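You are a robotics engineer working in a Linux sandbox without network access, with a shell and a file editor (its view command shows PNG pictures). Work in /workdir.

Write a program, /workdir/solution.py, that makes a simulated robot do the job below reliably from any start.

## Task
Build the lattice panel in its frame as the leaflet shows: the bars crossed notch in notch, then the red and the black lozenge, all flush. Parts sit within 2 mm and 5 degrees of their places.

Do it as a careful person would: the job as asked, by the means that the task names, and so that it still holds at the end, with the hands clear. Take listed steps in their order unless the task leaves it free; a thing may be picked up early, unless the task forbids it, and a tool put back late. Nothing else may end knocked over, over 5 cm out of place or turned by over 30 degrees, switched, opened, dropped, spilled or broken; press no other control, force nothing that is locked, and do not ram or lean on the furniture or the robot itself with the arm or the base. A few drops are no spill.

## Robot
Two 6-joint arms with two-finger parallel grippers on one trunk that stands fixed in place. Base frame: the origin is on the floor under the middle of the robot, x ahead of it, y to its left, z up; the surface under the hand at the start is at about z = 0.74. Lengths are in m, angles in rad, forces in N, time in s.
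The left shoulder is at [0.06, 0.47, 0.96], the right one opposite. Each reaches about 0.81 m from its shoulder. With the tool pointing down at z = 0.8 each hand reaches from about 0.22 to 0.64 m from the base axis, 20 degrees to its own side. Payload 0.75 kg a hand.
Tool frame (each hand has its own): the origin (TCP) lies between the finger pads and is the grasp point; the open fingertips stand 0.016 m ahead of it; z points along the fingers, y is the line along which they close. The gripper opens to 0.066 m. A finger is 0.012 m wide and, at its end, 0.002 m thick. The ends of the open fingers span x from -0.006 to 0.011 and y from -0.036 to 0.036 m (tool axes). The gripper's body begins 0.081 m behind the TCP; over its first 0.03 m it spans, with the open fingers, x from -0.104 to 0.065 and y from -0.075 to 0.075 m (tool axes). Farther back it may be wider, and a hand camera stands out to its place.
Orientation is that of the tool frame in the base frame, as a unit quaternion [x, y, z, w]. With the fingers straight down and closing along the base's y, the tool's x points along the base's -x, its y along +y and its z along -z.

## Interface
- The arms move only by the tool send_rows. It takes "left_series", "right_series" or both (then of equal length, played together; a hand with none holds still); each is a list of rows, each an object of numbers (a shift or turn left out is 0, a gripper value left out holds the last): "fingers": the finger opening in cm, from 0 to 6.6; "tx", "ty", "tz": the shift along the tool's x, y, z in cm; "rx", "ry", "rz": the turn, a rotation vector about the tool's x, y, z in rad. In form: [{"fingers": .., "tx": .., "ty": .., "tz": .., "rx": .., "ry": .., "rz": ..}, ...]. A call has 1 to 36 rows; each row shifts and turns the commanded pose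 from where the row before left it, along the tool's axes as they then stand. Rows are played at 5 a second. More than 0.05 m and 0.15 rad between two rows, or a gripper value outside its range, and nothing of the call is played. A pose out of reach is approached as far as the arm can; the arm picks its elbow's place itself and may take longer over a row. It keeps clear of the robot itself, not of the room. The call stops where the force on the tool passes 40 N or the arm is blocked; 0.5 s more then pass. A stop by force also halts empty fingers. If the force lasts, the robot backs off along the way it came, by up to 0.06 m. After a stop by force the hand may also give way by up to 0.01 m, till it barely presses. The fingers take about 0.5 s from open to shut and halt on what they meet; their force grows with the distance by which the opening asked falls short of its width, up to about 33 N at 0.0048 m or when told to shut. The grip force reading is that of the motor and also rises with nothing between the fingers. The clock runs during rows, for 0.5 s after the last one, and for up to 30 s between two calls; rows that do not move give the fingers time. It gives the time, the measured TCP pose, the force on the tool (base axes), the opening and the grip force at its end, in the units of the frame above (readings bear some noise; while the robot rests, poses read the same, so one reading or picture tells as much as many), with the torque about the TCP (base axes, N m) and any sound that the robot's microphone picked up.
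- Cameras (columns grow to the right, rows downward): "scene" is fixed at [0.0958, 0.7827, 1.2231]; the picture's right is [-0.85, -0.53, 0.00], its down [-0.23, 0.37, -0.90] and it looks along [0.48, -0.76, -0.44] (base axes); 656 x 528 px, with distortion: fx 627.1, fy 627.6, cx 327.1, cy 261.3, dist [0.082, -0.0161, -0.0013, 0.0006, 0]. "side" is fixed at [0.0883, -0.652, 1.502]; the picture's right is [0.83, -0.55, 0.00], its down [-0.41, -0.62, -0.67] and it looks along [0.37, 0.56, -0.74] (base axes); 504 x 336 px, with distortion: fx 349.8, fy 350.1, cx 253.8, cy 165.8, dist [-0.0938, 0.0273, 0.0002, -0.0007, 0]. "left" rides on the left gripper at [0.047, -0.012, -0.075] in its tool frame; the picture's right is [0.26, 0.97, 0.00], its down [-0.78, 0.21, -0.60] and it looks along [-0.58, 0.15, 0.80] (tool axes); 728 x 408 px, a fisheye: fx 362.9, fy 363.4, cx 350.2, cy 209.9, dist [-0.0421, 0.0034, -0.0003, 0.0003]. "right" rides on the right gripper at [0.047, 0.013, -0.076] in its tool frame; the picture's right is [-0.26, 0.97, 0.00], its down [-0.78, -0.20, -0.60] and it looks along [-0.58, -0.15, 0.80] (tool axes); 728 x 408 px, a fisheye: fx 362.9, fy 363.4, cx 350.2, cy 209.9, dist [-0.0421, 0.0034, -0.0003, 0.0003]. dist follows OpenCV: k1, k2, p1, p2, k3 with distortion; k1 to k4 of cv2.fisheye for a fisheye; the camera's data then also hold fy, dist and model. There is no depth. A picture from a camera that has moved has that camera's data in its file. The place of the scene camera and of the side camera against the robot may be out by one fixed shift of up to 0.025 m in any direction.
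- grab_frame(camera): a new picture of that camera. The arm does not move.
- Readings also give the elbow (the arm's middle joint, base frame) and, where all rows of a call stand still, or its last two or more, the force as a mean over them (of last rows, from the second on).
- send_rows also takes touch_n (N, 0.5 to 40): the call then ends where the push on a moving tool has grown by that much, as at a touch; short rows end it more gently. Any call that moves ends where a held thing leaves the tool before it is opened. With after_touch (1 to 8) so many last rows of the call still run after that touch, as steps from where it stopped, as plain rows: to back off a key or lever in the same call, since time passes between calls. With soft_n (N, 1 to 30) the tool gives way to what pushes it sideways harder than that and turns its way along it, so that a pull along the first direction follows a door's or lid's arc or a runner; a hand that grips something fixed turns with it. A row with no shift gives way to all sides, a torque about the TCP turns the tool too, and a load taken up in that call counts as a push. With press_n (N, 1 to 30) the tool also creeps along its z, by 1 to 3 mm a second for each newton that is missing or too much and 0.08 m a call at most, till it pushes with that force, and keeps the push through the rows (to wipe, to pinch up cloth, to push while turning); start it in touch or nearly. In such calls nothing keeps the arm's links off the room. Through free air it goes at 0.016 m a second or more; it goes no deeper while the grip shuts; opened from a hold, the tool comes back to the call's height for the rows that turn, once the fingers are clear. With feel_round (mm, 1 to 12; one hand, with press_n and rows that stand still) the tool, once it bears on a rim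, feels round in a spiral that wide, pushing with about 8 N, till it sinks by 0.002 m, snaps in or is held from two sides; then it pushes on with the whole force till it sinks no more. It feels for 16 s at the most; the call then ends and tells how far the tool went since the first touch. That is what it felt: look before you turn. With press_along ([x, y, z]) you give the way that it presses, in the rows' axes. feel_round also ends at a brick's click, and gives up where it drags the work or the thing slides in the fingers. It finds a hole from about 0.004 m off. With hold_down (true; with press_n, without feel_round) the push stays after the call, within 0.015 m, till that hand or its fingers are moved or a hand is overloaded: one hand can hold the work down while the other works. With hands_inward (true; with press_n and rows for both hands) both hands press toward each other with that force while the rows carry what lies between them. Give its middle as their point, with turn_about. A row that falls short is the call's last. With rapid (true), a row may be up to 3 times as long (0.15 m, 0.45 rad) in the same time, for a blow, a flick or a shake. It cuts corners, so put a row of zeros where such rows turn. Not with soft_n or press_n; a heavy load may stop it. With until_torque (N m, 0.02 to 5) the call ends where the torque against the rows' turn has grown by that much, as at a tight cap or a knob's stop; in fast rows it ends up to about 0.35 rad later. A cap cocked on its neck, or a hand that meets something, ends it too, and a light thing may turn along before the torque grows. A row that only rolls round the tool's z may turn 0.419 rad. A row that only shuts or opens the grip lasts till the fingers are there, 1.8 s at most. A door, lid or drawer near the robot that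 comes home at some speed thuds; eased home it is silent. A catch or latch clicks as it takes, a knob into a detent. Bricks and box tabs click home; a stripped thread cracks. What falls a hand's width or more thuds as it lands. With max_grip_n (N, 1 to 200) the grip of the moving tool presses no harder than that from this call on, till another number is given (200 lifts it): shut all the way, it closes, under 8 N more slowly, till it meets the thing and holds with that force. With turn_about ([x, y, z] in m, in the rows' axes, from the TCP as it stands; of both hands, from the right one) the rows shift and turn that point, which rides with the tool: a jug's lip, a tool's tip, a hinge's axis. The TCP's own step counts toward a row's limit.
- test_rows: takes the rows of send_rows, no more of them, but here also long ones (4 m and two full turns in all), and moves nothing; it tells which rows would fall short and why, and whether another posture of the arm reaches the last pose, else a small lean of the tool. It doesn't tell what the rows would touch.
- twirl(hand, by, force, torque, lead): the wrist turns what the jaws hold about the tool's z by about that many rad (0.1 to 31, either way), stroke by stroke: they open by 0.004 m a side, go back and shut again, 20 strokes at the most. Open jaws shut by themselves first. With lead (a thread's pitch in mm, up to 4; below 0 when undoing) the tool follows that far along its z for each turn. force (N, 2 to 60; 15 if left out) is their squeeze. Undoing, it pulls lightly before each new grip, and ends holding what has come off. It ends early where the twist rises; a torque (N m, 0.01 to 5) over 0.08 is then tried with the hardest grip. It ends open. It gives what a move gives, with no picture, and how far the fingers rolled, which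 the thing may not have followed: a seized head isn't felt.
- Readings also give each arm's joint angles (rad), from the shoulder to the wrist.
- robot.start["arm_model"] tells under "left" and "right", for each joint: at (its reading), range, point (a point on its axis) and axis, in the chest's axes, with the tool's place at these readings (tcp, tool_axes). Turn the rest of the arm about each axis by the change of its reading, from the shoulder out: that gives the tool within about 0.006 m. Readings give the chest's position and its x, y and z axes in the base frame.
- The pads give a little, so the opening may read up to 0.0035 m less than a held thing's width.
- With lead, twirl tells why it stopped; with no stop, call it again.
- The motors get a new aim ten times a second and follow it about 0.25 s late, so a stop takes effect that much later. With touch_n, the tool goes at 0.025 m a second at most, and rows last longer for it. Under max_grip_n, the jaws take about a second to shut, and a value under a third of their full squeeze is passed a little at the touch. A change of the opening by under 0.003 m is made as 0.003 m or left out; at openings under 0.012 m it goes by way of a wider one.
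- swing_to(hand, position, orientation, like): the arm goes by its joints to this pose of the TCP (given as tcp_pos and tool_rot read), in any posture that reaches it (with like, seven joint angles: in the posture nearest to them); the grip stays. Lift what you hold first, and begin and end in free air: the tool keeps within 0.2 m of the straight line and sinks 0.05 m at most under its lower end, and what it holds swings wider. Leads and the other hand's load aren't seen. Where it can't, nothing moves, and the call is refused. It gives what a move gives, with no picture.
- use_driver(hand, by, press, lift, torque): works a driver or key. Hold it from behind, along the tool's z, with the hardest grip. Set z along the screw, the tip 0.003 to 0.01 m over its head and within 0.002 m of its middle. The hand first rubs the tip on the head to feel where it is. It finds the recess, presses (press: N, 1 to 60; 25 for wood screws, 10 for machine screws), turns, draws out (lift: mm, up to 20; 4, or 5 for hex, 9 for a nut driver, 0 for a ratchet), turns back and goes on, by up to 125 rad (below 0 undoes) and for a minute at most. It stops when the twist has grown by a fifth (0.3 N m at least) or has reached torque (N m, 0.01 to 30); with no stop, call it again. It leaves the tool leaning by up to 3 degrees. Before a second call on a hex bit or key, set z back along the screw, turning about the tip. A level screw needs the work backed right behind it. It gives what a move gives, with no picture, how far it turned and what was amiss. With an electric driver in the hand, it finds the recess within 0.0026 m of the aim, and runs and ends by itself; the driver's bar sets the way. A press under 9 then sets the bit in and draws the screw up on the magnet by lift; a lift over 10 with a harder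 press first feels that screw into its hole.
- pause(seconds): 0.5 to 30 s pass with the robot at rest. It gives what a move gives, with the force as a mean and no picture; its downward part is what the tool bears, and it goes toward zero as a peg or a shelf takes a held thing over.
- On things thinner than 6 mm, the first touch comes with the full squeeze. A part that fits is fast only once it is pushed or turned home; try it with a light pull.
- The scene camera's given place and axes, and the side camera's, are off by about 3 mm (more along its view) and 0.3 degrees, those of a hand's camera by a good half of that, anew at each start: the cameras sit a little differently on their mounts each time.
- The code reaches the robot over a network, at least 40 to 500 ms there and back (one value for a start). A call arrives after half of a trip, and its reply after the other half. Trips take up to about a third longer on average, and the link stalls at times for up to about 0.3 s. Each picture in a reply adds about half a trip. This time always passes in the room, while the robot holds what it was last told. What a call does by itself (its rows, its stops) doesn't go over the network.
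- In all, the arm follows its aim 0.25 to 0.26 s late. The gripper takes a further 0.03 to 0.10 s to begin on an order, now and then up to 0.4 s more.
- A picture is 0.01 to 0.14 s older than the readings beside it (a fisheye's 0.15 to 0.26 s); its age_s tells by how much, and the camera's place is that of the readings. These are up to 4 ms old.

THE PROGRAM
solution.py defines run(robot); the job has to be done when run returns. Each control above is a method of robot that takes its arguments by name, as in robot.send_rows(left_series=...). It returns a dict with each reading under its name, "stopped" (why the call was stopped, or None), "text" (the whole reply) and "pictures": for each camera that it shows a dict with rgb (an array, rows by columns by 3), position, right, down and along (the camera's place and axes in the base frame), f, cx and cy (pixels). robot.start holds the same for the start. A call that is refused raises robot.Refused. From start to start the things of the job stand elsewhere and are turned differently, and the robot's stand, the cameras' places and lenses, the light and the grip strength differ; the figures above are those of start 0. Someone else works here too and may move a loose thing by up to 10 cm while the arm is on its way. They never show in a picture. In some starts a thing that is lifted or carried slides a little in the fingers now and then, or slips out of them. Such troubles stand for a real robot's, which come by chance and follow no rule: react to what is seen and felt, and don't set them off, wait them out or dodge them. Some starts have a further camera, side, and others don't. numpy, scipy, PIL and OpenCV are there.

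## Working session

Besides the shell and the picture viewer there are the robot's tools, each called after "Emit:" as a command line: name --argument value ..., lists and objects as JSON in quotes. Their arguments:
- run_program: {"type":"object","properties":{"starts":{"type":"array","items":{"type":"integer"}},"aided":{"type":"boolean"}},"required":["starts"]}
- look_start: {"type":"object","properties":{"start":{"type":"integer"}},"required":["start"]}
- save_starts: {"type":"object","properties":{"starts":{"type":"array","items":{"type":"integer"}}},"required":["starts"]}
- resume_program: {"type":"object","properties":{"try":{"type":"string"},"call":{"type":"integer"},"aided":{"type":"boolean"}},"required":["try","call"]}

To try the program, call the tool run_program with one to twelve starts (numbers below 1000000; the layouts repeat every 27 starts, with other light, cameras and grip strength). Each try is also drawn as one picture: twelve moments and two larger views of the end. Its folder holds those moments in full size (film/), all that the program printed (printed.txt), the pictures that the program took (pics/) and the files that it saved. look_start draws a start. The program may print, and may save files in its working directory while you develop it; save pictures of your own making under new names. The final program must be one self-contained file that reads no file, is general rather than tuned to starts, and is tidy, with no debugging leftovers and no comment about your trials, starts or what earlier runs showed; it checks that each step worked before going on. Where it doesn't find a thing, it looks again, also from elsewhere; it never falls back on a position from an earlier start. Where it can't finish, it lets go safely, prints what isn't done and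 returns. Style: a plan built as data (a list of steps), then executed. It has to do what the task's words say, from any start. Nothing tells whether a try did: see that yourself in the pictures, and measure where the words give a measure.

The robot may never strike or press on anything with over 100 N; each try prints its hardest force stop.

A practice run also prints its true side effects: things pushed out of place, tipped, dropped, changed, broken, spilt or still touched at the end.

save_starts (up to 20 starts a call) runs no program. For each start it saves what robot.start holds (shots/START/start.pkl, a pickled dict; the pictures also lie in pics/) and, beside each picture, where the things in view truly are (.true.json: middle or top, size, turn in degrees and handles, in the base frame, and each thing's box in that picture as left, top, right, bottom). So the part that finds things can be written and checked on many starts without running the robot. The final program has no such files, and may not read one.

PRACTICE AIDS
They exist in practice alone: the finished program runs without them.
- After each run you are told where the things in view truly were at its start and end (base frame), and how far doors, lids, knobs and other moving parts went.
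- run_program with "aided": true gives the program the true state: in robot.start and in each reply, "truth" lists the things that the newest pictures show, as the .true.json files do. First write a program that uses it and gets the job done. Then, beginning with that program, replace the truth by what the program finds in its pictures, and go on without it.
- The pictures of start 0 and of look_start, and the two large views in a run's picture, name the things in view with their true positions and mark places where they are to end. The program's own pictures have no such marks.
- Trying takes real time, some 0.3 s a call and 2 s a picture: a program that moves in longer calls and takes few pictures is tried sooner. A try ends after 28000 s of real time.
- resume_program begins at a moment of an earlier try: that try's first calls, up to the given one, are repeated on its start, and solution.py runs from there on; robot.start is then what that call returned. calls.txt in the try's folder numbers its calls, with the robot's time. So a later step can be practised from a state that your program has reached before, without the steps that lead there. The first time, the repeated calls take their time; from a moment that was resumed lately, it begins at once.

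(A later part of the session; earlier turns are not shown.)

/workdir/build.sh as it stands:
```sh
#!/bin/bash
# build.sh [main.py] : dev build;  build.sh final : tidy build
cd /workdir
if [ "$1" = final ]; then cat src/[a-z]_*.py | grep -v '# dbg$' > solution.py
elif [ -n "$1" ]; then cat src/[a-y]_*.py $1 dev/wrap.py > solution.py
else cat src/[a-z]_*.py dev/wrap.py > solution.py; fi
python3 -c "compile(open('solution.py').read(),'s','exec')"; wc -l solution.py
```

```bash
cd /workdir && cat src/e_bench.py src/f_routes.py
```

```text
# ---------------------------------------------------------------- the bench as the robot knows it

SIDE = {"left": 1, "right": -1}
TABLE_VIEWS = [(0.28, 0.40, 1.06, 0, -5), (0.43, 0.42, 1.06, 0, 0), (0.56, 0.40, 1.04, 0, 15),
               (0.50, 0.14, 1.05, 0, 10), (0.40, 0.10, 1.06, 0, 0), (0.27, 0.12, 1.06, 0, -5)]
FRAME_VIEWS = [(-0.14, 0.02, 0.94, 45, 0), (-0.10, 0.03, 0.97, 0, 15), (-0.10, 0.10, 0.93, -45, 0), (-0.05, 0.16, 0.97, -90, 0)]
LEAST_MATCH = {"bar": 0.66, "red": 0.5, "black": 0.5}
CARRYING_HEIGHT = PANEL + 28 * MM

TIP = np.array([3.4, 0, 15.5]) * MM
BODY = np.array([(x, y, z) for x in (-104, -20, 65) for y in (-75, 0, 75) for z in (-81, -111)]
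                + list(itertools.product((-135, 75), (-80, 0, 80), (-135, -200)))) * MM
FRAME_SLAB = Shape("frame", (264, 264, 24), [box(-132, 132, -132, 132, -24, 0)], [box(-132, 132, -132, 132, -24, 0)], 20)


class Trouble(Exception):
    """A step did not go as it should; the robot looks again and has another go."""


def finger_points(opening):
    """Points along the edges of both fingers, in the tool's axes."""
    tips = np.array([(8.3, 0), (8.3, 1.8), (-1.5, 0), (-1.5, 1.8)])
    flare = np.array([(0.2, 0.1), (0.2, 0.435), (-0.36, 0.1), (-0.36, 0.435)])
    points = np.concatenate([np.c_[tips + flare * d, np.full(4, 15.5 - d)] for d in (0, 3, 6, 9, 12, 16, 20, 26, 34)]) * MM
    points += Y * opening / 2
    return np.concatenate([points, points * (1, -1, 1)])


def resting_pose(hand):
    return hand_pose((0.25, 0.42 * SIDE[hand], 1.06))


class Bench:
    def __init__(self, arms):
        self.arms = arms
        self.frame = self.home = None
        self.filled, self.loose, self.mistaken = [], [], []
        self.table = np.zeros((0, 8, 4))
        self.fixtures, self.leaflet = np.zeros((0, 8, 4)), np.zeros((0, 3, 4))

    def panel(self):
        """The frame and the parts in it, as (shape, pose) pairs."""
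        return [(SHAPES["frame"], self.frame)] + [(slot.shape, self.frame @ slot.pose) for slot in self.filled]

    def others(self, part=None):
        return [(other.shape, other.pose) for other in self.loose if other is not part]

    def obstacles(self, part=None):
        return np.concatenate([blocks_of(self.panel() + self.others(part)), self.fixtures])

    def room(self, points, part=None):
        """How far points just over the table are from its edge and from all that is on it."""
        blocks = np.concatenate([blocks_of([(FRAME_SLAB, self.frame)] + self.others(part)), self.fixtures])
        return np.min([distance_to(blocks, points), distance_to(self.leaflet, points), -distance_to(self.table, points)], 0)

    def floor_under(self, part):
        return SLOT_FLOOR if distance_to(self.fixtures, part.place[:3, 3] * (1, 1, 0) + TABLE * Z) < -4 * MM else TABLE

    # ------------------------------------------------------------ getting about

    def cleared(self, arm, tool):
        """The pose, lifted and drawn back until the hand and its load pass over the work and by the leaflet."""
        points = [BODY, finger_points(OPEN)] + ([carry(arm.held.place, arm.held.outline)] if arm.held else [])
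        points = carry(tool, np.concatenate(points))
        lift = max(0.0, CARRYING_HEIGHT - points[:, 2].min())
        back = 0.0
        for planes in self.leaflet:
            depth = planes[:, 3] + 12 * MM - (points + Z * lift) @ planes[:, :3].T
            back = max(back, (depth / -planes[:, 0]).min(1).max())
        return within_reach(arm.hand, pose((-back, 0, lift)) @ tool)

    def travel(self, arm, target, fingers=None, alone=True):
        """Takes the hand up, across and down to the target, with the other arm out of the way."""
        for other in self.arms.values():
            if alone and other is not arm and norm(gap(other.tool, resting_pose(other.hand))[:3]) > 0.04:
                self.travel(other, resting_pose(other.hand), alone=False)
        start, target = arm.tool, within_reach(arm.hand, target)
        up, over = self.cleared(arm, start), self.cleared(arm, target)
        legs = [arm.route(a, b) if norm(gap(a, b)) > 3 * MM else [] for a, b in ((start, up), (up, over), (over, target))]
        path = legs[0] + [self.cleared(arm, m) for m in legs[1]] + legs[2]
        arm.follow(path[:-1] + [target], fingers, True)
        if arm.stopped or norm(gap(arm.tool, target)[:3]) > 0.025:
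            raise Trouble(f"the {arm.hand} arm did not get through: {arm.stopped}")

    def take_views(self, arm, spots, origin=(0, 0)):
        views, side = [], SIDE[arm.hand]
        for x, y, z, yaw, lean in spots:
            target = hand_pose((origin[0] + x, origin[1] + y * side, z), yaw * side * DEG, lean * DEG)
            self.travel(arm, self.cleared(arm, target), None if arm.held else OPEN)
            views.append(arm.look())
        return views

    # ------------------------------------------------------------ finding things

    def take_stock(self, views):
        """Finds the loose parts, the table's edges and whatever else stands on it."""
        ground = Ground(0.16, 0.96, -0.72, 0.76)
        bare = ground.bare(views)
        self.table = upright_block(areas(ground, bare > SHOWS_TABLE)[0], TABLE + 1)[None]
        self.loose, on_table = [], [(FRAME_SLAB, self.frame)]
        for kind in ("bar", "red", "black"):
            for rough in self.candidates(views, kind):
                near = showing(views, Part(kind, rough), 4)
                if near:
                    mounted = stands_on_fixture(ground, bare, rough, SHAPES[kind].size[0])
                    part = recognise(near, kind, rough, SLOT_FLOOR if mounted else TABLE, (8, 3, 2))[1]
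                    self.loose.append(part)
                    on_table += [] if mounted else [(part.shape, part.pose)]
        self.fixtures, self.leaflet = find_fixtures(ground, bare, self.table, blocks_of(on_table))
        note("stock", loose=[vars(p).copy() for p in self.loose], fixtures=self.fixtures, leaflet=self.leaflet, table=self.table, frame=self.frame)  # dbg

    def candidates(self, views, kind):
        """The likeliest places of the parts of a kind that are not yet in the frame."""
        slots = [slot for slot in SLOTS if slot.kind == kind]
        known = [self.frame @ slot.place for slot in slots if slot in self.filled]
        count = len(slots) - len(known)
        known += [part.place for part in self.mistaken if part.kind == kind]
        height, step = (TABLE + 24 * MM, 2) if kind == "bar" else (TABLE + 12 * MM, 6)
        found = Ground(0.2, 0.87, -0.7, 0.7).matches(views, SHAPES[kind], height, np.arange(0, 180, step) * DEG, len(slots) + 6)
        return [place for score, place in found
                if score > LEAST_MATCH[kind] and place[0, 3] < 0.825 and distance_to(self.table, place[:3, 3]) < 0
                and all(norm(gap(place, other)[:2]) > 15 * MM for other in known)][:count]


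# ---------------------------------------------------------------- choosing grips and routes
# Every choice has a cost: about 1 is a little awkward, and infinite cannot be done.

LEANS = np.arange(-25, 46, 5) * DEG
RELAY_COST, HANDOVER_COST, SLIDE_COST = 2.5, 8.0, 30.0
RELEASE = 15 * MM


def grip_pose(offset, height, lean):
    """The tool's pose in a part's place, with the fingertips at this offset and height."""
    return hand_pose((offset, 0, height), 0, lean) @ pose(-TIP)


def grips(part):
    """Tool poses in a part's place and their costs: a row for each point to hold it by, a column for each lean."""
    if part.flat:
        points = [(-29, 7, 0)] if part.kind == "bar" else [(-18, 6, 0)]
        lean_costs = np.where((LEANS > 0) & (LEANS < 32 * DEG), np.abs(LEANS - 15 * DEG) * 3, np.inf)
    else:
        points = ([(-29, 8, 0), (29, 8, 0.4), (-87, 8, 4)] if part.kind == "bar" else
                  [(-4, 9, 0), (-4, 6.5, 0.3), (1, 9, 0.15), (1, 6.5, 0.4), (-14, 7, 1)])
        lean_costs = np.maximum(LEANS / (35 * DEG), -LEANS / (22 * DEG)) ** 2 + 1.5 * ramp(LEANS, 35 * DEG, 45 * DEG)
    poses = [[grip_pose(offset * MM, part.size[2] / 2 - depth * MM, lean) for lean in LEANS] for offset, depth, _ in points]
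    return np.array(poses), np.array(points)[:, 2:] + lean_costs


def hand_costs(bench, arm, tools):
    """The arm's effort at these poses, as far as the gripper's body stays clear of the work and the leaflet."""
    cost = arm.effort(tools)
    reached = np.isfinite(cost)
    body = carry(tools[reached], BODY)
    clear = (body[..., 2].min(-1) > PANEL + 8 * MM) & (distance_to(bench.leaflet, body).min(-1) > 10 * MM)
    cost[reached] += np.where(clear, 0, np.inf)
    return cost


def crowding(blocks, points):
    """The cost of sets of points coming close to the blocks."""
    middle = points.reshape(-1, 3).mean(0)
    reach = norm(points - middle).max() + 5 * MM
    nearest = distance_to([b for b in blocks if distance_to([b], middle) < reach], points).min(-1)
    return np.where(nearest > -2 * MM, 6 * ramp(nearest, 2.5 * MM, -2 * MM) ** 2, np.inf)


def ways_to_take(bench, arm, part):
    """Cost, tool pose and opening for each grip, either way round.

    A slat that is hard to reach may be met askew: the closing fingers then turn and tip it into line.
    """
    poses, base = grips(part)
    obstacles = list(bench.obstacles(part)) + ([] if part.flat else [np.array([np.r_[Z, TABLE]])])
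    best, tools, openings = np.full((2,) + base.shape, np.inf), np.zeros((2,) + poses.shape), np.zeros((2,) + base.shape)
    options = [(0, 0, 15, 0), (0, 0, 7, 0.8)]
    if part.kind != "bar" and not part.flat and bench.floor_under(part) == TABLE:
        options += [(twist, tip, 15 + abs(twist) * 0.55, 2 + (twist / 28) ** 2 + (tip / 14) ** 2)
                    for tip in (0, 14, -14, 27, -27) for twist in (0, 15, -15, 30, -30, 45, -45) if twist or tip]
    for twist, tip, play, extra in options:
        if extra > best.min() + 1:
            continue
        skew = spin(Z, twist * DEG) @ spin(X, tip * DEG)
        askew = skew @ poses
        askew[..., :3, 3] += (carry(poses, [TIP]) - carry(askew, [TIP]))[..., 0, :]
        candidates = (part.place @ HALF_TURNS)[:, None, None] @ askew
        opening = part.size[1] + play * MM
        cost = base + extra + hand_costs(bench, arm, candidates)
        better = cost < best
        if better.any():
            cost[better] += crowding(obstacles, carry(candidates[better], finger_points(opening)))
            if twist:
                cost += min(6, crowding(obstacles, carry(raised(part.place @ spin(Z, twist * DEG), 3 * MM), part.outline)))
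            better = cost < best
            best[better], tools[better], openings[better] = cost[better], candidates[better], opening
    return best, tools, openings


def seat_crowding(slot, poses):
    """These tool poses on a part, as they lie in the frame either way round, and what they cost there."""
    around = [(SHAPES["frame"], np.eye(4))] + [(other.shape, other.pose) for other in SLOTS[:6] if other is not slot]
    local = (slot.place @ HALF_TURNS).reshape((2,) + (1,) * (poses.ndim - 2) + (4, 4)) @ poses
    steep = 8 * ramp(-poses[..., 2, 2], np.cos(36 * DEG), np.cos(44 * DEG))
    return local, steep + crowding(blocks_of(around), carry(local, finger_points(RELEASE - 4 * MM)))


def seat_costs(bench, arm, slot, poses):
    local, cost = seat_crowding(slot, poses)
    return cost + hand_costs(bench, arm, bench.frame @ local)


def free_spots(bench, part, avoid=()):
    """Level places on the table where a part can stand with room for the fingers, and their costs."""
    xs, ys = np.meshgrid(np.arange(0.25, 0.7, 0.016), np.arange(-0.56, 0.6, 0.02))
    middles = np.c_[xs.ravel(), ys.ravel(), np.full(xs.size, TABLE + 3 * MM)]
    room = bench.room(middles, part)
    places = np.array([spin(Z, yaw) for yaw in np.arange(0, 180, 15) * DEG])[None].repeat((room > 21 * MM).sum(), 0)
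    places[..., :3, 3] = middles[room > 21 * MM, None]
    axis = carry(places, np.linspace(-0.5, 0.5, 9)[:, None] * X * part.size[0])
    least = np.minimum(bench.room(axis, part), distance_to(avoid, axis)).min(-1)
    places[..., 2, 3] = TABLE + part.size[2] / 2
    cost = ramp(least, 30 * MM, 12 * MM) + 1.5 * ramp(-distance_to(bench.table, axis).max(-1), 50 * MM, 12 * MM)
    return places[least > 12 * MM], cost[least > 12 * MM]


def spot_costs(bench, arm, spots, poses):
    """The cost of each of these tool poses at each spot, either way round: an array of 2 by spots by poses."""
    return hand_costs(bench, arm, (spots @ HALF_TURNS[:, None])[:, :, None] @ poses)


class Relay:
    """The spots where a part may be stood on its way to a slot, and the cost of going on from each."""

    def __init__(self, bench, slot, part=None):
        poses, base = grips(slot)
        self.spots, self.onward = free_spots(bench, part or slot)
        self.direct = {hand: seat_costs(bench, arm, slot, poses).min(0) for hand, arm in bench.arms.items()}
        self.at_spots = {hand: spot_costs(bench, arm, self.spots, poses[0]).min(0) for hand, arm in bench.arms.items()}
        self.onward += RELAY_COST + np.min([(self.at_spots[h] + (base + self.direct[h]).min(0)).min(1) for h in HANDS], 0)

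    def finish(self, hand):
        """For each grip of this hand, the least cost of getting the part into the slot."""
        return np.minimum(self.direct[hand], (self.at_spots[hand] + self.onward[:, None]).min(0, initial=np.inf))


@dataclass
class Take:
    cost: float
    arm: Arm
    part: Part
    grip: np.ndarray = None     # the tool's pose in the part's place; None where the part has to be slid clear first
    opening: float = 0.0


def roll_after_handover(giver, roll):
    return (roll - SIDE[giver.hand]) % 4


def best_take(bench, part, roll, finish):
    """The cheapest way to take a part that is to end with this roll, given each hand's further costs by grip."""
    takes = []
    for hand, arm in bench.arms.items():
        cost, tools, openings = ways_to_take(bench, arm, part)
        if part.flat:
            ends = np.array([roll_after_handover(arm, way.roll) for way in (part, part.turned())])
            cost += np.where((ends == roll) | (part.kind != "bar"), HANDOVER_COST, np.inf)[:, None, None]
            takes.append(Take(SLIDE_COST + slide_pose(bench, arm, part)[0], arm, part))
        else:
            cost += finish(hand) if part.roll == roll else np.inf
        at = np.unravel_index(cost.argmin(), cost.shape)
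        takes.append(Take(cost[at], arm, part, inverse(part.place) @ tools[at], openings[at]))
    return min(takes, key=lambda take: take.cost)


def slide_pose(bench, arm, part):
    """The cost and the tool's pose for resting the shut fingertips on top of a part."""
    top = part.place[:3, 3] + Z * part.size[2] / 2
    options = list(itertools.product(np.arange(-90, 91, 15) * DEG, np.arange(0, 41, 10) * DEG))
    tools = np.array([hand_pose(top, yaw, lean) @ pose(-TIP) for yaw, lean in options])
    cost = hand_costs(bench, arm, tools) + np.array(options)[:, 1] * 2 + crowding(bench.obstacles(part), carry(tools, finger_points(0)))
    return cost.min(), tools[cost.argmin()]


# ---------------------------------------------------------------- where the frame can go

FRAME_RIM = np.concatenate([carry(spin(Z, k * np.pi / 2), [(FRAME_OUT, y, -20 * MM) for y in np.linspace(-1, 1, 45) * FRAME_OUT])
                            for k in range(4)])
RAIL_GRIPS = np.array([spin(Z, k * np.pi / 2) @ level(122 * MM, along * PITCH / 2, 0, 90 * DEG) @ half @ grip_pose(0, -10 * MM, lean * DEG)
                       for k in range(4) for along in (-3, -1, 1, 3) for half in HALF_TURNS for lean in (-15, 0, 15, 30)])
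RAIL_OPENING = 32 * MM


def swept_block(bench, shift):
    corners = carry(bench.frame, FRAME_RIM)[:, :2]
    return upright_block(np.concatenate([corners, corners + shift[:2]]), PANEL)


def in_the_way(bench, shift):
    """The loose parts that the frame would meet on this shift."""
    steps = np.linspace(0, 1, 2 + int(norm(shift) / 0.02))[1:, None, None] * shift
    back, slab = inverse(bench.frame), FRAME_SLAB.blocks
    room = lambda points: distance_to(slab, carry(back, points) * (1, 1, 0) - 10 * MM * Z).min()
    outlines = [(part, carry(part.place, part.outline)) for part in bench.loose]
    return [part for part, points in outlines if room(points - steps) < min(9 * MM, room(points) - 1 * MM)]


def can_shift(bench, shift):
    """Whether the frame stays on the table and clear of the fixtures on this shift."""
    rim = carry(bench.frame, FRAME_RIM)
    room = lambda points: np.minimum(distance_to(bench.fixtures, points), distance_to(bench.leaflet, points)).min()
    path = rim + np.linspace(0, 1, 2 + int(norm(shift) / 0.02))[1:, None, None] * shift
    return distance_to(bench.table, rim + shift).max() < 35 * MM and room(path) > min(10 * MM, room(rim) - 2 * MM)


def rail_grip(bench, shift):
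    """The cost, the arm and its grip on a rail for shifting the frame. A pull in line with its middle is best."""
    tools = bench.frame @ RAIL_GRIPS
    arm_of_force = tools[:, :3, 3] + tools[:, :3, :3] @ TIP - bench.frame[:3, 3]
    cost = (np.cross(arm_of_force, unit(shift))[:, 2] / 0.045) ** 2 + (arm_of_force @ shift < 0) + (1 + tools[:, 2, 2]) * 5
    beside = finger_points(RAIL_OPENING)
    blocks = np.concatenate([blocks_of(bench.panel()[1:] + bench.others()), bench.fixtures])
    cost += crowding(blocks, carry(tools, beside)) + crowding(bench.fixtures, carry(pose(shift) @ tools, beside))
    totals = [(cost + hand_costs(bench, arm, tools) + hand_costs(bench, arm, pose(shift) @ tools), arm) for arm in bench.arms.values()]
    total, arm = min(totals, key=lambda option: option[0].min())
    return total.min(), arm, RAIL_GRIPS[total.argmin()]


def best_shift(bench, slots):
    """The shift of the frame, maybe none, that best brings these slots within reach; the first one has to be."""
    shifts = [np.array([x, y, 0]) * MM for x in range(-200, 31, 10) for y in range(-120, 121, 10) if np.hypot(x, y) > 15]
    shifts = np.array([np.zeros(3)] + [shift for shift in shifts if can_shift(bench, shift)])
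    frames = np.array([pose(shift) @ bench.frame for shift in shifts])
    totals = np.where(norm(shifts) > 0, 10 + 50 * norm(shifts), 0)
    for slot in slots:
        poses, base = grips(slot)
        local, cost = seat_crowding(slot, poses)
        usable = np.isfinite(cost + base)
        tools = frames[:, None] @ local[usable]
        costs = [(hand_costs(bench, arm, tools) + (cost + base)[usable]).min(1)
                 + RELAY_COST * (hand == ("right" if slot.kind == "bar" else "left")) * (2 if slot.kind == "bar" else 0.4)
                 for hand, arm in bench.arms.items()]
        totals += np.minimum(np.min(costs, 0), 1000 if slot is slots[0] else 25)
    best, least = shifts[0], totals[0]
    for k in np.argsort(totals):
        if totals[k] < least:
            total = totals[k] + sum(RELAY_COST * (4 if p.kind == "bar" or p.flat else 1) for p in in_the_way(bench, shifts[k]))
            total += rail_grip(bench, shifts[k])[0] if total < least else 0
            if total < least:
                best, least = shifts[k], total
    note("shift", shift=best, cost=least, unshifted=totals[0])  # dbg
    return best
```

```bash
cd /workdir && cat src/g_skills.py src/z_main.py
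```

```text
# ---------------------------------------------------------------- looking closely

def planar(place, shift, yaw):
    return spread(place, (shift, shift, 1e-3), (1e-3, 1e-3, yaw))


def sight_frame(bench, view, held=None):
    """Updates the frame's place from a view; gives its pose as that view's arm has to take it."""
    shape, known = SHAPES["frame"], bench.frame
    scenery = bench.panel()[1:] + ([(held.shape, held.pose)] if held else [])
    for shift, yaw, radii in ((2, 0.7, (10, 5, 3, 2)), (10, 4, (28, 16, 8, 3, 2))):
        doubt, slack = planar(known, shift, yaw), camera_spread(view, known, 0.7, 0.15)
        found = fit(view, shape, known, doubt + slack, scenery, radii)
        note("frame", shape="frame", pose=found.pose, support=found.support, seen=found.seen, step=gap(found.pose, known))  # dbg
        if found.support > 0.6:
            bench.frame = nudged(known, doubt @ np.linalg.solve(doubt + slack, gap(found.pose, known)))
            return found.pose
    raise Trouble("the frame is not where it was")


def squared(place):
    """A held part's place in the tool's axes, as the two pads line it up."""
    axis = place[:3, 1] * np.sign(place[1, 1])
    out = pose(TIP) @ pose(rotation=turn(unit(np.cross(axis, Y)) * np.arccos(min(1.0, axis[1])))) @ pose(-TIP) @ place
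    out[1, 3] = 0
    return out


def sight_held(arm, view):
    """Measures how the part sits in the fingers; gives it in the base frame."""
    held = arm.held
    guess = view.tool @ squared(held.place)
    pinch = carry(view.tool, TIP)
    fits = []
    for slide, sink, pitch in [(0, 0, 0)] + list(itertools.product((0, 6, -6), (0, 4), (0, 10, -10, 22, -22)))[1:]:
        start = nudged(pose(pinch), np.r_[guess[:3, :3] @ (slide * MM, 0, -sink * MM), guess[:3, 1] * pitch * DEG]) @ pose(-pinch) @ guess
        doubt = spread(start, (2.5, 0.4, 1.5), (1, 2.5, 0.4), pinch)
        fits.append(fit(view, held.shape, held.at(start).pose, doubt, radii=(12, 6, 3, 2)))
        if fits[0].support > 0.7:
            break
    found = max(fits, key=lambda f: f.support - 0.1 * (f is not fits[0]))
    note("held", shape=held.kind, pose=found.pose, support=found.support, tries=len(fits), step=gap(inverse(guess) @ found.pose, held.at(np.eye(4)).pose))  # dbg
    if found.support > 0.4:
        held.pose = inverse(view.tool) @ found.pose
    return held.moved(view.tool)


def viewing_pose(part, grip):
    """Where the camera sees all of a part that is to be taken with this grip."""
    behind = part.size[0] / 2 + (carry(grip, TIP) @ grip[:3, 0] if part.kind == "bar" else 0) * -1
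    tool = part.place @ grip @ pose((behind - 15 * MM, 0, -0.045 - 0.17 * part.size[0]))
    return raised(tool, max(0.0, CARRYING_HEIGHT - carry(tool, TIP)[2]))


def sight_loose(bench, view, part):
    """Finds a loose part anew close by. Tells whether it lies as it was thought to."""
    yaws = yaw_of(part.place) + np.arange(-12, 13, 3) * DEG
    ground = Ground.around(part.place, part.size[0] / 2 + 0.04)
    score, rough = ground.matches([view], part.shape, part.place[2, 3] + part.size[2] / 2 - 2 * MM, yaws, 1, 12 * MM)[0]
    scenery = bench.panel() + bench.others(part)
    options = [recognise([view], part.kind, start, bench.floor_under(part), (14, 7, 3, 2), scenery) for start in (part.place, rough)]
    support, found = max(options, key=lambda option: option[0])
    step = gap(found.place, part.place)
    note("loose", shape=part.kind, pose=found.pose, support=support, score=score, step=step, roll=(part.roll, found.roll))  # dbg
    if support < 0.45:
        raise Trouble(f"a {NAMES[part.kind]} is not where it was")
    as_thought = found.roll == part.roll and norm(step[:3]) < 7 * MM and norm(step[3:]) < 7 * DEG
    part.place, part.roll = found.place, found.roll
    return as_thought


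def sight_slot(bench, view, frame, slot):
    """How well the view shows a part in the slot, and how far its higher end stands proud."""
    seat = frame @ slot.place
    scenery = [(SHAPES["frame"], frame)] + [(other.shape, frame @ other.pose) for other in bench.filled if other is not slot]
    radii = (3, 3, 2) if slot.kind == "bar" else (6, 3, 2)
    fits = [fit(view, slot.shape, slot.at(raised(seat, lift * MM)).pose, spread(seat, (0.4, 0.4, 1.5), (1, 0.7, 0.3)), scenery, radii)
            for lift in (0, 4, 10)]
    found = max(fits, key=lambda f: f.support - 0.08 * (f is not fits[0]))
    ends = carry(inverse(seat) @ found.pose, np.outer((-0.5, 0.5), X * slot.size[0]))[:, 2]
    note("slot", shape=slot.kind, pose=found.pose, support=[f.support for f in fits], seen=found.seen, ends=ends, slot=SLOTS.index(slot))  # dbg
    return found.support, ends.max()


# ---------------------------------------------------------------- handling parts

NAMES = {"bar": "bar", "red": "red slat", "black": "black slat"}


def check_hold(arm):
    if arm.opening < arm.held.size[1] - 3.5 * MM or arm.opening > arm.held.size[1] + 2 * MM:
        raise Trouble(f"the {arm.hand} hand has no proper hold of the {NAMES[arm.held.kind]}")


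def close_on(arm, part):
    """Shuts the fingers on a part and notes how it sits in them."""
    held = part.at(squared(inverse(arm.tool) @ part.place))
    arm.held = held if held.place[0, 0] < 0 else held.turned()
    arm.set_fingers(0)
    check_hold(arm)


def let_go(arm, play=8 * MM):
    """Eases off any push, then opens a little. Gives the part where it was left."""
    arm.glide(arm.tool)
    part = arm.held.moved(arm.tool)
    arm.held = None
    arm.set_fingers(part.size[1] + play)
    return part


def pick(bench, take):
    """Takes a loose part. Tells whether it did; a part that lies otherwise than thought needs a new choice."""
    arm, part = take.arm, take.part
    note("pick", hand=arm.hand, kind=part.kind, place=part.place, grip=take.grip, cost=take.cost, opening=take.opening)  # dbg
    bench.travel(arm, viewing_pose(part, take.grip), OPEN)
    if not sight_loose(bench, arm.look(), part):
        return False
    target = part.place @ take.grip
    arm.glide(raised(target, 16 * MM), 20 * MM, take.opening)
    arm.glide(target, 6 * MM)
    note("reach", miss=gap(inverse(part.place) @ arm.tool, take.grip))  # dbg
    if norm(gap(arm.tool, target)[:3]) > 2.5 * MM:
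        arm.glide(target, 3 * MM)
    if arm.tool[2, 3] - target[2, 3] > 4 * MM:
        raise Trouble(f"the fingers came down on something by the {NAMES[part.kind]}")
    bench.loose.remove(part)
    close_on(arm, part)
    arm.glide(raised(arm.tool, 14 * MM), 8 * MM)
    check_hold(arm)
    return True


def hover(bench, arm, place):
    """Brings the held part just over a place and measures how it sits in the fingers."""
    height = CARRYING_HEIGHT - 12 * MM + arm.held.size[2] / 2 - place[2, 3]
    bench.travel(arm, raised(place, height) @ inverse(arm.held.place))
    check_hold(arm)
    view = arm.look()
    return view, sight_held(arm, view)


def set_down(bench, arm, spots, costs):
    """Stands the held part on the best of these spots."""
    costs = costs + spot_costs(bench, arm, spots, inverse(arm.held.place)[None])[..., 0]
    if not np.isfinite(costs).any():
        raise Trouble("there is no room to put the part down")
    way, index = np.unravel_index(costs.argmin(), costs.shape)
    spot = spots[index] @ HALF_TURNS[way]
    note("set_down", hand=arm.hand, spot=spot)  # dbg
    hover(bench, arm, spot)
    at = lambda height: raised(spot, height * MM) @ inverse(arm.held.place)
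    arm.glide(at(5), 14 * MM)
    arm.follow([at(height) for height in (2, -1, -4)])
    check_hold(arm)
    part = let_go(arm, 14 * MM)
    note("left", miss=gap(inverse(spot) @ part.place, np.eye(4)))  # dbg
    part.place = level(*part.place[:2, 3], spot[2, 3], yaw_of(part.place))
    bench.loose.append(part)
    arm.glide(raised(arm.tool, 16 * MM), 8 * MM)
    return part


def work_in(arm, seat):
    """Lowers the held part into its seat, circling where it catches. Tells whether it went home."""
    def at(x, y, z, yaw=0.0):
        return seat @ level(x * MM, y * MM, z * MM, yaw * DEG) @ inverse(arm.held.place)

    def height():
        note("height", at=gap(inverse(seat) @ arm.tool @ arm.held.place, np.eye(4)))  # dbg
        check_hold(arm)
        return (inverse(seat) @ arm.tool @ arm.held.place)[2, 3] / MM

    arm.glide(at(0, 0, 23.5), 5 * MM)
    miss = gap(arm.tool, at(0, 0, 23.5))
    if norm(miss[:2]) > 1.3 * MM:
        arm.glide(at(0, 0, 23), 3 * MM)
    height()  # dbg
    for heights, through in (((21, 18, 15, 12), 16.5), ((8, 4, 0, -3, -6), 4)):
        arm.follow([at(0, 0, z) for z in heights])
        for attempt in range(4):
            if (now := height()) < through:
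                break
            if attempt == 3:
                return False
            radii = np.r_[np.linspace(0.5, 1, 6), np.linspace(1, 0, 6)] * (2 + 0.6 * attempt)
            arm.follow([at(r * np.cos(t), r * np.sin(t), now - 7 - 2 * attempt, 0.4 * r * np.sin(0.6 * t))
                        for t, r in zip(np.arange(12) * 1.05 + 2 * attempt, radii)])
    arm.follow([at(0, 0, z) for z in (-11, -16)])
    return height() < 3


def insert(bench, arm, slot):
    """Fits the held part into its slot. Tells whether it did; if not, the part is still in the hand."""
    for attempt in range(3):
        costs = seat_costs(bench, arm, slot, inverse(arm.held.place)[None])[:, 0]
        if not np.isfinite(costs.min()):
            return False
        seat = slot.place @ HALF_TURNS[costs.argmin()]
        note("insert", hand=arm.hand, slot=SLOTS.index(slot), cost=costs.min(), held=arm.held.place)  # dbg
        view, held = hover(bench, arm, bench.frame @ seat)
        frame = sight_frame(bench, view, held)
        if np.isfinite(seat_costs(bench, arm, slot, inverse(arm.held.place)[None]).min()) and work_in(arm, frame @ seat):
            break
        arm.glide(raised(arm.tool, 24 * MM), 6 * MM)
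    else:
        return False
    grip = inverse(let_go(arm).place) @ arm.tool
    bench.filled.append(slot)
    arm.glide(raised(arm.tool, 18 * MM), 8 * MM)
    bench.travel(arm, bench.cleared(arm, viewing_pose(slot.at(bench.frame @ seat), grip)), OPEN)
    view = arm.look()
    sight_slot(bench, view, sight_frame(bench, view), slot)
    return True


def hand_over(bench, giver):
    """Passes a part that lay flat to the other hand, which takes it by its faces. Gives that arm."""
    side = SIDE[giver.hand]
    taker = bench.arms["right" if side > 0 else "left"]
    upright = spin(X, side * np.pi / 2)
    place = level(0.36, 0, 0.86, 0) @ spin(X, -side * 45 * DEG)
    bench.travel(giver, place @ inverse(giver.held.place))
    check_hold(giver)
    held = sight_held(giver, giver.look())
    part = Part(held.kind, held.place @ upright, roll_after_handover(giver, held.roll))
    grip = grip_pose((29 if part.kind == "bar" else 14) * MM, 0, -10 * DEG)
    bench.travel(taker, part.place @ grip @ pose((10 * MM, 0, -50 * MM)), 30 * MM, alone=False)
    view = taker.look()
    found = fit(view, part.shape, part.pose, spread(part.place, 2, 1.5), radii=(20, 10, 5, 3, 2))
    note("offered", shape=part.kind, pose=found.pose, support=found.support, step=gap(found.pose, part.pose))  # dbg
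    if found.support > 0.4:
        part.pose = found.pose
    taker.glide(part.place @ grip @ pose(-14 * MM * Z), 14 * MM)
    taker.glide(part.place @ grip, 5 * MM)
    note("reach", miss=gap(inverse(part.place) @ taker.tool, grip))  # dbg
    close_on(taker, part)
    let_go(giver, 16 * MM)
    giver.glide(giver.tool @ pose(-50 * MM * Z), 12 * MM)
    check_hold(taker)
    sight_held(taker, taker.look())
    return taker


def slide_clear(bench, arm, part):
    """Draws a flat part out into the open under a fingertip, so that there is room to grip it."""
    tool = slide_pose(bench, arm, part)[1]
    bench.travel(arm, viewing_pose(part, inverse(part.place) @ tool), OPEN)
    if not sight_loose(bench, arm.look(), part):
        return
    outline = carry(part.place, part.outline * (1, 1, 0))
    start = bench.room(outline, part).min()
    options = []
    for length, angle in itertools.product((15, 30, 45), np.arange(0, 360, 20) * DEG):
        shift = turn(Z * angle) @ X * length * MM
        room = bench.room(outline + np.linspace(0.2, 1, 5)[:, None, None] * shift, part).min(1)
        options.append((min(room[-1], 25 * MM) - 0.1 * norm(shift) - (room.min() < min(start, 3 * MM)), shift))
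    shift = max(options, key=lambda option: option[0])[1]
    tool = slide_pose(bench, arm, part)[1]
    note("slide", shift=shift, place=part.place)  # dbg
    arm.glide(raised(tool, 10 * MM), 16 * MM, 0)
    arm.follow([raised(tool, -depth * MM) for depth in (-6, -2, 2, 6, 9)])
    arm.follow(between(raised(tool, -9 * MM), pose(shift) @ raised(tool, -9 * MM), 2 + int(norm(shift) / (4 * MM))))
    part.place = pose((arm.tool - tool)[:3, 3] * (1, 1, 0)) @ part.place
    arm.glide(raised(arm.tool, 20 * MM), 6 * MM)


def drag_frame(bench, shift):
    """Shifts the frame over the table by one of its rails."""
    cost, arm, grip = rail_grip(bench, shift)
    if not np.isfinite(cost):
        raise Trouble("no rail of the frame can be gripped")
    note("drag", hand=arm.hand, shift=shift, grip=grip, frame=bench.frame)  # dbg
    bench.travel(arm, raised(bench.frame @ grip, 60 * MM), OPEN)
    target = sight_frame(bench, arm.look()) @ grip
    arm.glide(raised(target, 18 * MM), 20 * MM, RAIL_OPENING)
    arm.glide(target, 6 * MM)
    arm.set_fingers(0)
    if not 14 * MM < arm.opening < 23 * MM:
        raise Trouble("the hand missed the frame's rail")
    start = arm.tool
    goal = pose(shift) @ start
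    arm.glide(goal, 8 * MM, free=False)
    lag = gap(goal, arm.tool)[:3].clip(-8 * MM, 8 * MM) * (1, 1, 0)
    arm.follow([pose(lag * 0.5) @ goal, pose(lag * 0.8) @ goal])
    arm.glide(arm.tool)
    moved = arm.tool @ inverse(start) @ bench.frame
    bench.frame = level(*moved[:2, 3], PANEL, yaw_of(moved))
    note("dragged", lag=lag, miss=gap(arm.tool, goal))  # dbg
    arm.set_fingers(RAIL_OPENING)
    arm.glide(raised(arm.tool, 18 * MM), 8 * MM)
    bench.travel(arm, bench.cleared(arm, hand_pose(bench.frame[:3, 3] + (-0.1, 0.03 * SIDE[arm.hand], 0.16))), OPEN)
    sight_frame(bench, arm.look())


# ---------------------------------------------------------------- the steps

def look_over(bench):
    """Photographs the table, calibrates both arms on the frame and takes stock."""
    views = []
    for hand in ("right", "left"):
        bench.arms[hand].jump(resting_pose(hand))
    for arm in bench.arms.values():
        own = bench.take_views(arm, TABLE_VIEWS)
        arm.model.cast = colour_cast(own)
        views += [view.calibrate(arm.model) for view in own]
        views += bench.take_views(arm, FRAME_VIEWS, find_frame(views)[1][:2, 3])
    models, bench.frame, sightings = calibrate(views, {hand: arm.model for hand, arm in bench.arms.items()})
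    for hand, arm in bench.arms.items():
        arm.model = models[hand]
    note("cal", models={h: vars(models[h]) for h in HANDS}, frame=bench.frame, n=len(sightings))  # dbg
    bench.home = bench.frame
    bench.take_stock(views)


def look_again(bench):
    """Finds the frame and the loose parts anew."""
    views = [view for arm in bench.arms.values() for view in bench.take_views(arm, TABLE_VIEWS)]
    rough = find_frame(views)[1]
    rough = level(*rough[:3, 3], yaw_of(bench.frame) + wrap(yaw_of(rough) - yaw_of(bench.frame), np.pi / 2))
    if norm(gap(rough, bench.frame)[:2]) > 20 * MM:
        bench.home = nudged(bench.home, gap(rough, bench.frame))
    bench.frame = rough
    for view in showing(views, Part("frame", rough), 3):
        sight_frame(bench, view)
    bench.take_stock(views)


def get_hold(bench, choose):
    """Gets a part into a hand, held by its faces, by the way that choose() names; gives that arm."""
    for _ in range(6):
        take = choose()
        if take is None or not np.isfinite(take.cost):
            raise Trouble("no such part is in sight and within reach")
        if take.grip is None:
            slide_clear(bench, take.arm, take.part)
        elif pick(bench, take):
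            return hand_over(bench, take.arm) if take.arm.held.flat else take.arm
    raise Trouble("the part cannot be taken")


def move_frame(bench, shift):
    """Stands aside what is in the way, then shifts the frame."""
    for part in in_the_way(bench, shift):
        arm = get_hold(bench, lambda: best_take(bench, part, 0 if part.flat else part.roll, lambda hand: 0))
        spots, costs = free_spots(bench, arm.held, [swept_block(bench, shift)])
        set_down(bench, arm, spots, costs + 3 * norm(spots[:, :2, 3] - bench.frame[:2, 3] - shift[:2]))
    drag_frame(bench, shift)


def bring_within_reach(bench, slots):
    shift = best_shift(bench, slots)
    if shift.any():
        move_frame(bench, shift)


def fill(bench, slot):
    """Fetches a part for the slot and fits it, standing it down for a new grip or the other hand where that helps."""
    if slot not in bench.filled and not np.isfinite([seat_costs(bench, arm, slot, grips(slot)[0]).min() for arm in bench.arms.values()]).any():
        bring_within_reach(bench, [slot] + [other for other in SLOTS if other is not slot and other not in bench.filled])
    for _ in range(4):
        if slot in bench.filled:
            return
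        relay = Relay(bench, slot)
        arm = get_hold(bench, lambda: min((best_take(bench, part, slot.roll, relay.finish) for part in bench.loose if part.kind == slot.kind),
                                          key=lambda take: take.cost, default=None))
        grip = inverse(arm.held.place)[None]
        by_spot = (relay.onward + spot_costs(bench, arm, relay.spots, grip)[..., 0]).min(initial=np.inf)
        if seat_costs(bench, arm, slot, grip).min() > by_spot + 1 or not insert(bench, arm, slot):
            relay = Relay(bench, slot)
            set_down(bench, arm, relay.spots, relay.onward)
    if slot not in bench.filled:
        raise Trouble("the part does not go in")


def put_frame_back(bench):
    shift = gap(bench.home, bench.frame)[:3] * (1, 1, 0)
    if norm(shift) > 25 * MM:
        shares = [share for share in np.arange(0.9, 0.1, -0.1) if can_shift(bench, share * shift)]
        if shares:
            move_frame(bench, shift * shares[0])


def withdraw(bench):
    for arm in bench.arms.values():
        bench.travel(arm, resting_pose(arm.hand), OPEN, alone=False)


def free_hands(bench):
    """Puts down whatever a hand still holds and lifts both clear."""
    for arm in bench.arms.values():
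        if arm.held is not None and arm.opening < 3 * MM:
            arm.held = None
        if arm.held is None:
            arm.set_fingers(max(arm.opening + 8 * MM, RELEASE) if arm.opening < 40 * MM else OPEN)
        if arm.tool[2, 3] < 0.85:
            arm.glide(raised(arm.tool, 45 * MM))
        arm.jump(bench.cleared(arm, raised(arm.tool, 10 * MM)))
        if arm.held is not None:
            spots, costs = free_spots(bench, arm.held)
            set_down(bench, arm, spots, costs + 3 * norm(spots[:, :2, 3] - arm.tool[:2, 3]))


@dataclass
class Step:
    text: str
    action: object
    arguments: tuple = ()


def slot_name(slot):
    name = ("lower bar", "", "upper bar")[slot.roll] if slot.kind == "bar" else NAMES[slot.kind]
    return f"{name} {[other for other in SLOTS if (other.kind, other.roll) == (slot.kind, slot.roll)].index(slot) + 1}"


PLAN = [Step("look over the table", look_over),
        Step("bring the frame within reach", bring_within_reach, (SLOTS,)),
        *[Step(f"fit {slot_name(slot)}", fill, (slot,)) for slot in SLOTS],
        Step("put the frame back", put_frame_back),
        Step("take the hands away", withdraw)]


def attempt(bench, step, tries=4):
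    """Does a step; after any trouble it frees the hands, looks again and has another go."""
    for count in range(tries):
        try:
            if count:
                free_hands(bench)
                look_again(bench)
            note("step", text=step.text)  # dbg
            step.action(bench, *step.arguments)
            return True
        except Trouble as trouble:
            print(f"{step.text}: {trouble}")
            note("trouble", text=str(trouble))  # dbg
    return False


def run(robot):
    bench = Bench({hand: Arm(robot, hand) for hand in HANDS})
    for index, step in enumerate(PLAN):
        if not attempt(bench, step):
            free_hands(bench)
            withdraw(bench)
            print("Not done: " + ", ".join(left.text for left in PLAN[index:-1]))
            return
    print("The panel is built.")
```

```bash
cd /workdir && cat dev/wrap.py lib.py r tt.py dev/c1.py dev/mkres.py; ls runs; nproc; free -g
```

```text
NOTES=[];CALLS=[]
def note(tag,**k): NOTES.append(dict(tag=tag,call=len(CALLS),**k))
class Recorder:
    def __init__(s,robot): s.r=robot;s.start=robot.start;s.Refused=robot.Refused
    def __getattr__(s,name):
        def f(**k):
            try: out=getattr(s.r,name)(**k)
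            except s.Refused as e:
                CALLS.append(dict(name=name,args=k,refused=str(e)));raise
            CALLS.append(dict(name=name,args=k,out={a:b for a,b in out.items() if a not in('pictures','truth')},pics={c:{a:b for a,b in p.items() if a!='rgb'} for c,p in (out.get('pictures') or {}).items()}))
            if len(CALLS)%100==0: dump(s)
            return out
        return f
def dump(s):
    import pickle
    pickle.dump(dict(start={a:b for a,b in s.start.items() if a!='pictures'},pics={c:{a:b for a,b in p.items() if a!='rgb'} for c,p in s.start['pictures'].items()},calls=CALLS,notes=NOTES),open('log.pkl','wb'))
_run=run
def run(robot):
    import time,traceback;t=time.time();r=Recorder(robot)
    try: _run(r)
    except Exception: print(traceback.format_exc()[-900:])
    dump(r);print('real %.0f cpu %.0f calls %d'%(time.time()-t,time.process_time(),len(CALLS)))
import glob,pickle,time,json,sys,os
for _f in sorted(glob.glob('/workdir/src/[a-y]_*.py')): exec(compile(open(_f).read(),_f,'exec'))
from tt import truth
np.set_printoptions(precision=2,suppress=True,linewidth=170)
def oldviews(path): return [View(l['h'],l['pic'],l['r']) for l in pickle.load(open(path,'rb')) if 'pic' in l]
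def big(v,z=2): return cv2.resize(v.rgb[...,::-1],None,fx=z,fy=z,interpolation=cv2.INTER_CUBIC)
def dots(im,uv,col,z=2,r=8):
    for u in uv:
        if abs(u).max()<2000: cv2.circle(im,(int((u[0]+.5)*z*8-4),int((u[1]+.5)*z*8-4)),r,col,-1,cv2.LINE_AA,3)
    return im
def show(v,items,z=2,im=None,scen=()):
    im=big(v,z) if im is None else im
    for sh,pl in items:
        P,t,o,rim,seen=visible_edges(v,sh,pl,[s for s in list(items)+list(scen) if s[1] is not pl])
        if len(P)==0: continue
        f,n,good=find_edges(v,sh.cue,P,t,o,rim,2);uv=v.pixels(P);ok=good&(abs(((f-uv)*n).sum(1))<1.2)
        dots(im,uv[ok&rim],(0,255,0),z);dots(im,uv[ok&~rim],(255,255,0),z);dots(im,uv[~ok&rim],(0,0,255),z);dots(im,uv[~ok&~rim],(255,0,255),z,5)
    return im
def sheet(ims,n,name='v/a.png',scale=1):
    ims=list(ims);ims+=[ims[0]*0]*(-len(ims)%n)
    im=np.vstack([np.hstack(ims[i:i+n]) for i in range(0,len(ims),n)])
    cv2.imwrite(name,cv2.resize(im,None,fx=scale,fy=scale,interpolation=cv2.INTER_AREA))
def note(*a,**k): pass
class Run:
    def __init__(s,pat,base=None):
        s.dir=sorted(glob.glob(f'/workdir/runs/{pat}'))[-1];d=pickle.load(open(s.dir+'/log.pkl','rb'));s.__dict__.update(d)
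        if base: b=Run(base);s.given,s.models=b.given,b.models
        else:
            s.given={h:inverse(read_pose(s.start,h))@camera_pose(s.pics[h]) for h in HANDS}
            c=[n for n in s.notes if n['tag']=='cal'];s.models={h:ArmModel(**c[-1]['models'][h]) if c else ArmModel(h,s.given[h]) for h in HANDS}
        s.shots=[i+1 for i,c in enumerate(s.calls) if c['name']=='grab_frame']
        s.files=sorted([f for f in glob.glob(s.dir+'/pics/*.png') if '/000_' not in f],key=lambda f:int(os.path.basename(f).split('_')[0]))
        if base: s.files=s.files[-len(s.shots):]
    def picture(s,n):
        c=s.calls[n-1];h=c['args']['camera'];return dict(c['pics'][h],rgb=cv2.imread(s.files[s.shots.index(n)])[...,::-1].copy())
    def view(s,n):
        h=s.calls[n-1]['args']['camera'];w=[c['out'][h+'_grip_width'] for c in s.calls[:n] if h+'_grip_width' in c.get('out',{})]
        return View(h,s.picture(n),w[-1],s.given[h]).calibrate(s.models[h])
    def drawn(s,n,z=1):
        im=show(s.view(n),[(SHAPES[k['shape']],k['pose']) for k in s.notes if k['call']==n and 'shape' in k],z)
        cv2.putText(im,str(n),(5,20),0,.7,(0,255,255),2);return im
def surveyed(s):
    "views, models, frame of a recorded survey"
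    if os.path.exists(f'/workdir/runs/007_start{s}') and not glob.glob(f'/workdir/runs/0[1-9][2-9]_start{s}'):
        L=[l for l in pickle.load(open(f'/workdir/runs/007_start{s}/log.pkl','rb')) if 'pic' in l]
        M,F=pickle.load(open(f'/workdir/v/cal{s}.pkl','rb'))
        V=[View(l['h'],l['pic'],.066,inverse(read_pose(l['r'],l['h']))@camera_pose(l['pic'])) for l in L]
        return [v.calibrate(M[v.hand]) for v in V],M,F
    R=Run(f'*_start{s}');c=[n for n in R.notes if n['tag']=='cal'][0]
    return [R.view(n) for n in R.shots if n<=c['call']],R.models,c['frame']
#!/bin/bash
cd /workdir; rm -f v/a.png; PYTHONPATH=$PYTHONPATH:/workdir python3 "$@"
import json,glob,sys
def truth(s):
    T={}
    for f in glob.glob(f'shots/{s}/pics/*.true.json'):
        for t in json.load(open(f))['things']:
            T[(t['name'],tuple(t['centre']))]=t
    return list(T.values())
if __name__=='__main__':
  for s in range(27):
    T=truth(s)
    if not T: continue
    print('start',s,len(T))
    for nm in sorted(set(t['name'] for t in T)):
        print('  ',nm[:10],set(tuple(t['size']) for t in T if t['name']==nm),' '.join('(%d,%d,%d|%d,%d)'%(*[c*1000 for c in t['centre']],t['yaw'],t['tilt']) for t in T if t['name']==nm))
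from lib import *
R=Run(sys.argv[1]);S=R.shots[20:]
sheet([R.drawn(S[int(i)]) for i in sys.argv[2:]],3,scale=.85)
from lib import *
R=Run(sys.argv[1]);n=int(sys.argv[2]);F=[k['pose'] for k in R.notes if k['tag']=='frame' and k['call']<=n]
F=F[-1] if F else [k['frame'] for k in R.notes if k['tag']=='cal'][-1]
L=lambda a:'np.array(%s)'%np.round(a,7).tolist()
print('def resumed(robot):\n    arms={}')
for h in HANDS:
    m=R.models[h]
    print(f"    a=arms['{h}']=Arm.__new__(Arm);a.robot=robot;a.hand='{h}';a.take(robot.start);a.given_mount={L(R.given[h])};a.model=ArmModel('{h}',{L(m.mount)},{L(m.offsets)},{L(m.cast)});a.lead_error=np.zeros((2,6));a.held=None;a.jump(a.tool)")
print(f"    return arms,{L(F)}")
003_start14
004_start0
005_start0
006_start0
007_start1
007_start14
007_start19
007_start22
007_start26
007_start8
009_start20
009_start22
009_start3
010_start11
010_start6
011_start22
012_start0
012_start11
012_start13
012_start15
012_start16
012_start18
012_start2
012_start23
012_start24
012_start5
012_start6
012_start9
2
               total        used        free      shared  buff/cache   available
Mem:               3           0           3           0           0           3
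Swap:              0           0           0
```

View /workdir/start0/pics/000_scene.png

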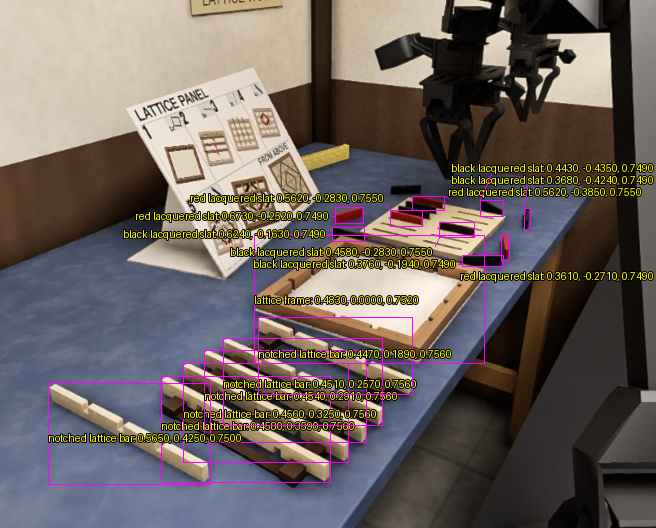

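```bash
cd /workdir && df -h . | tail -1; du -sh runs shots v; ./build.sh
```

```text
/dev/vda        252G  2.2G   80G   3% /
569M	runs
158M	shots
6.1M	v
1678 solution.py
```

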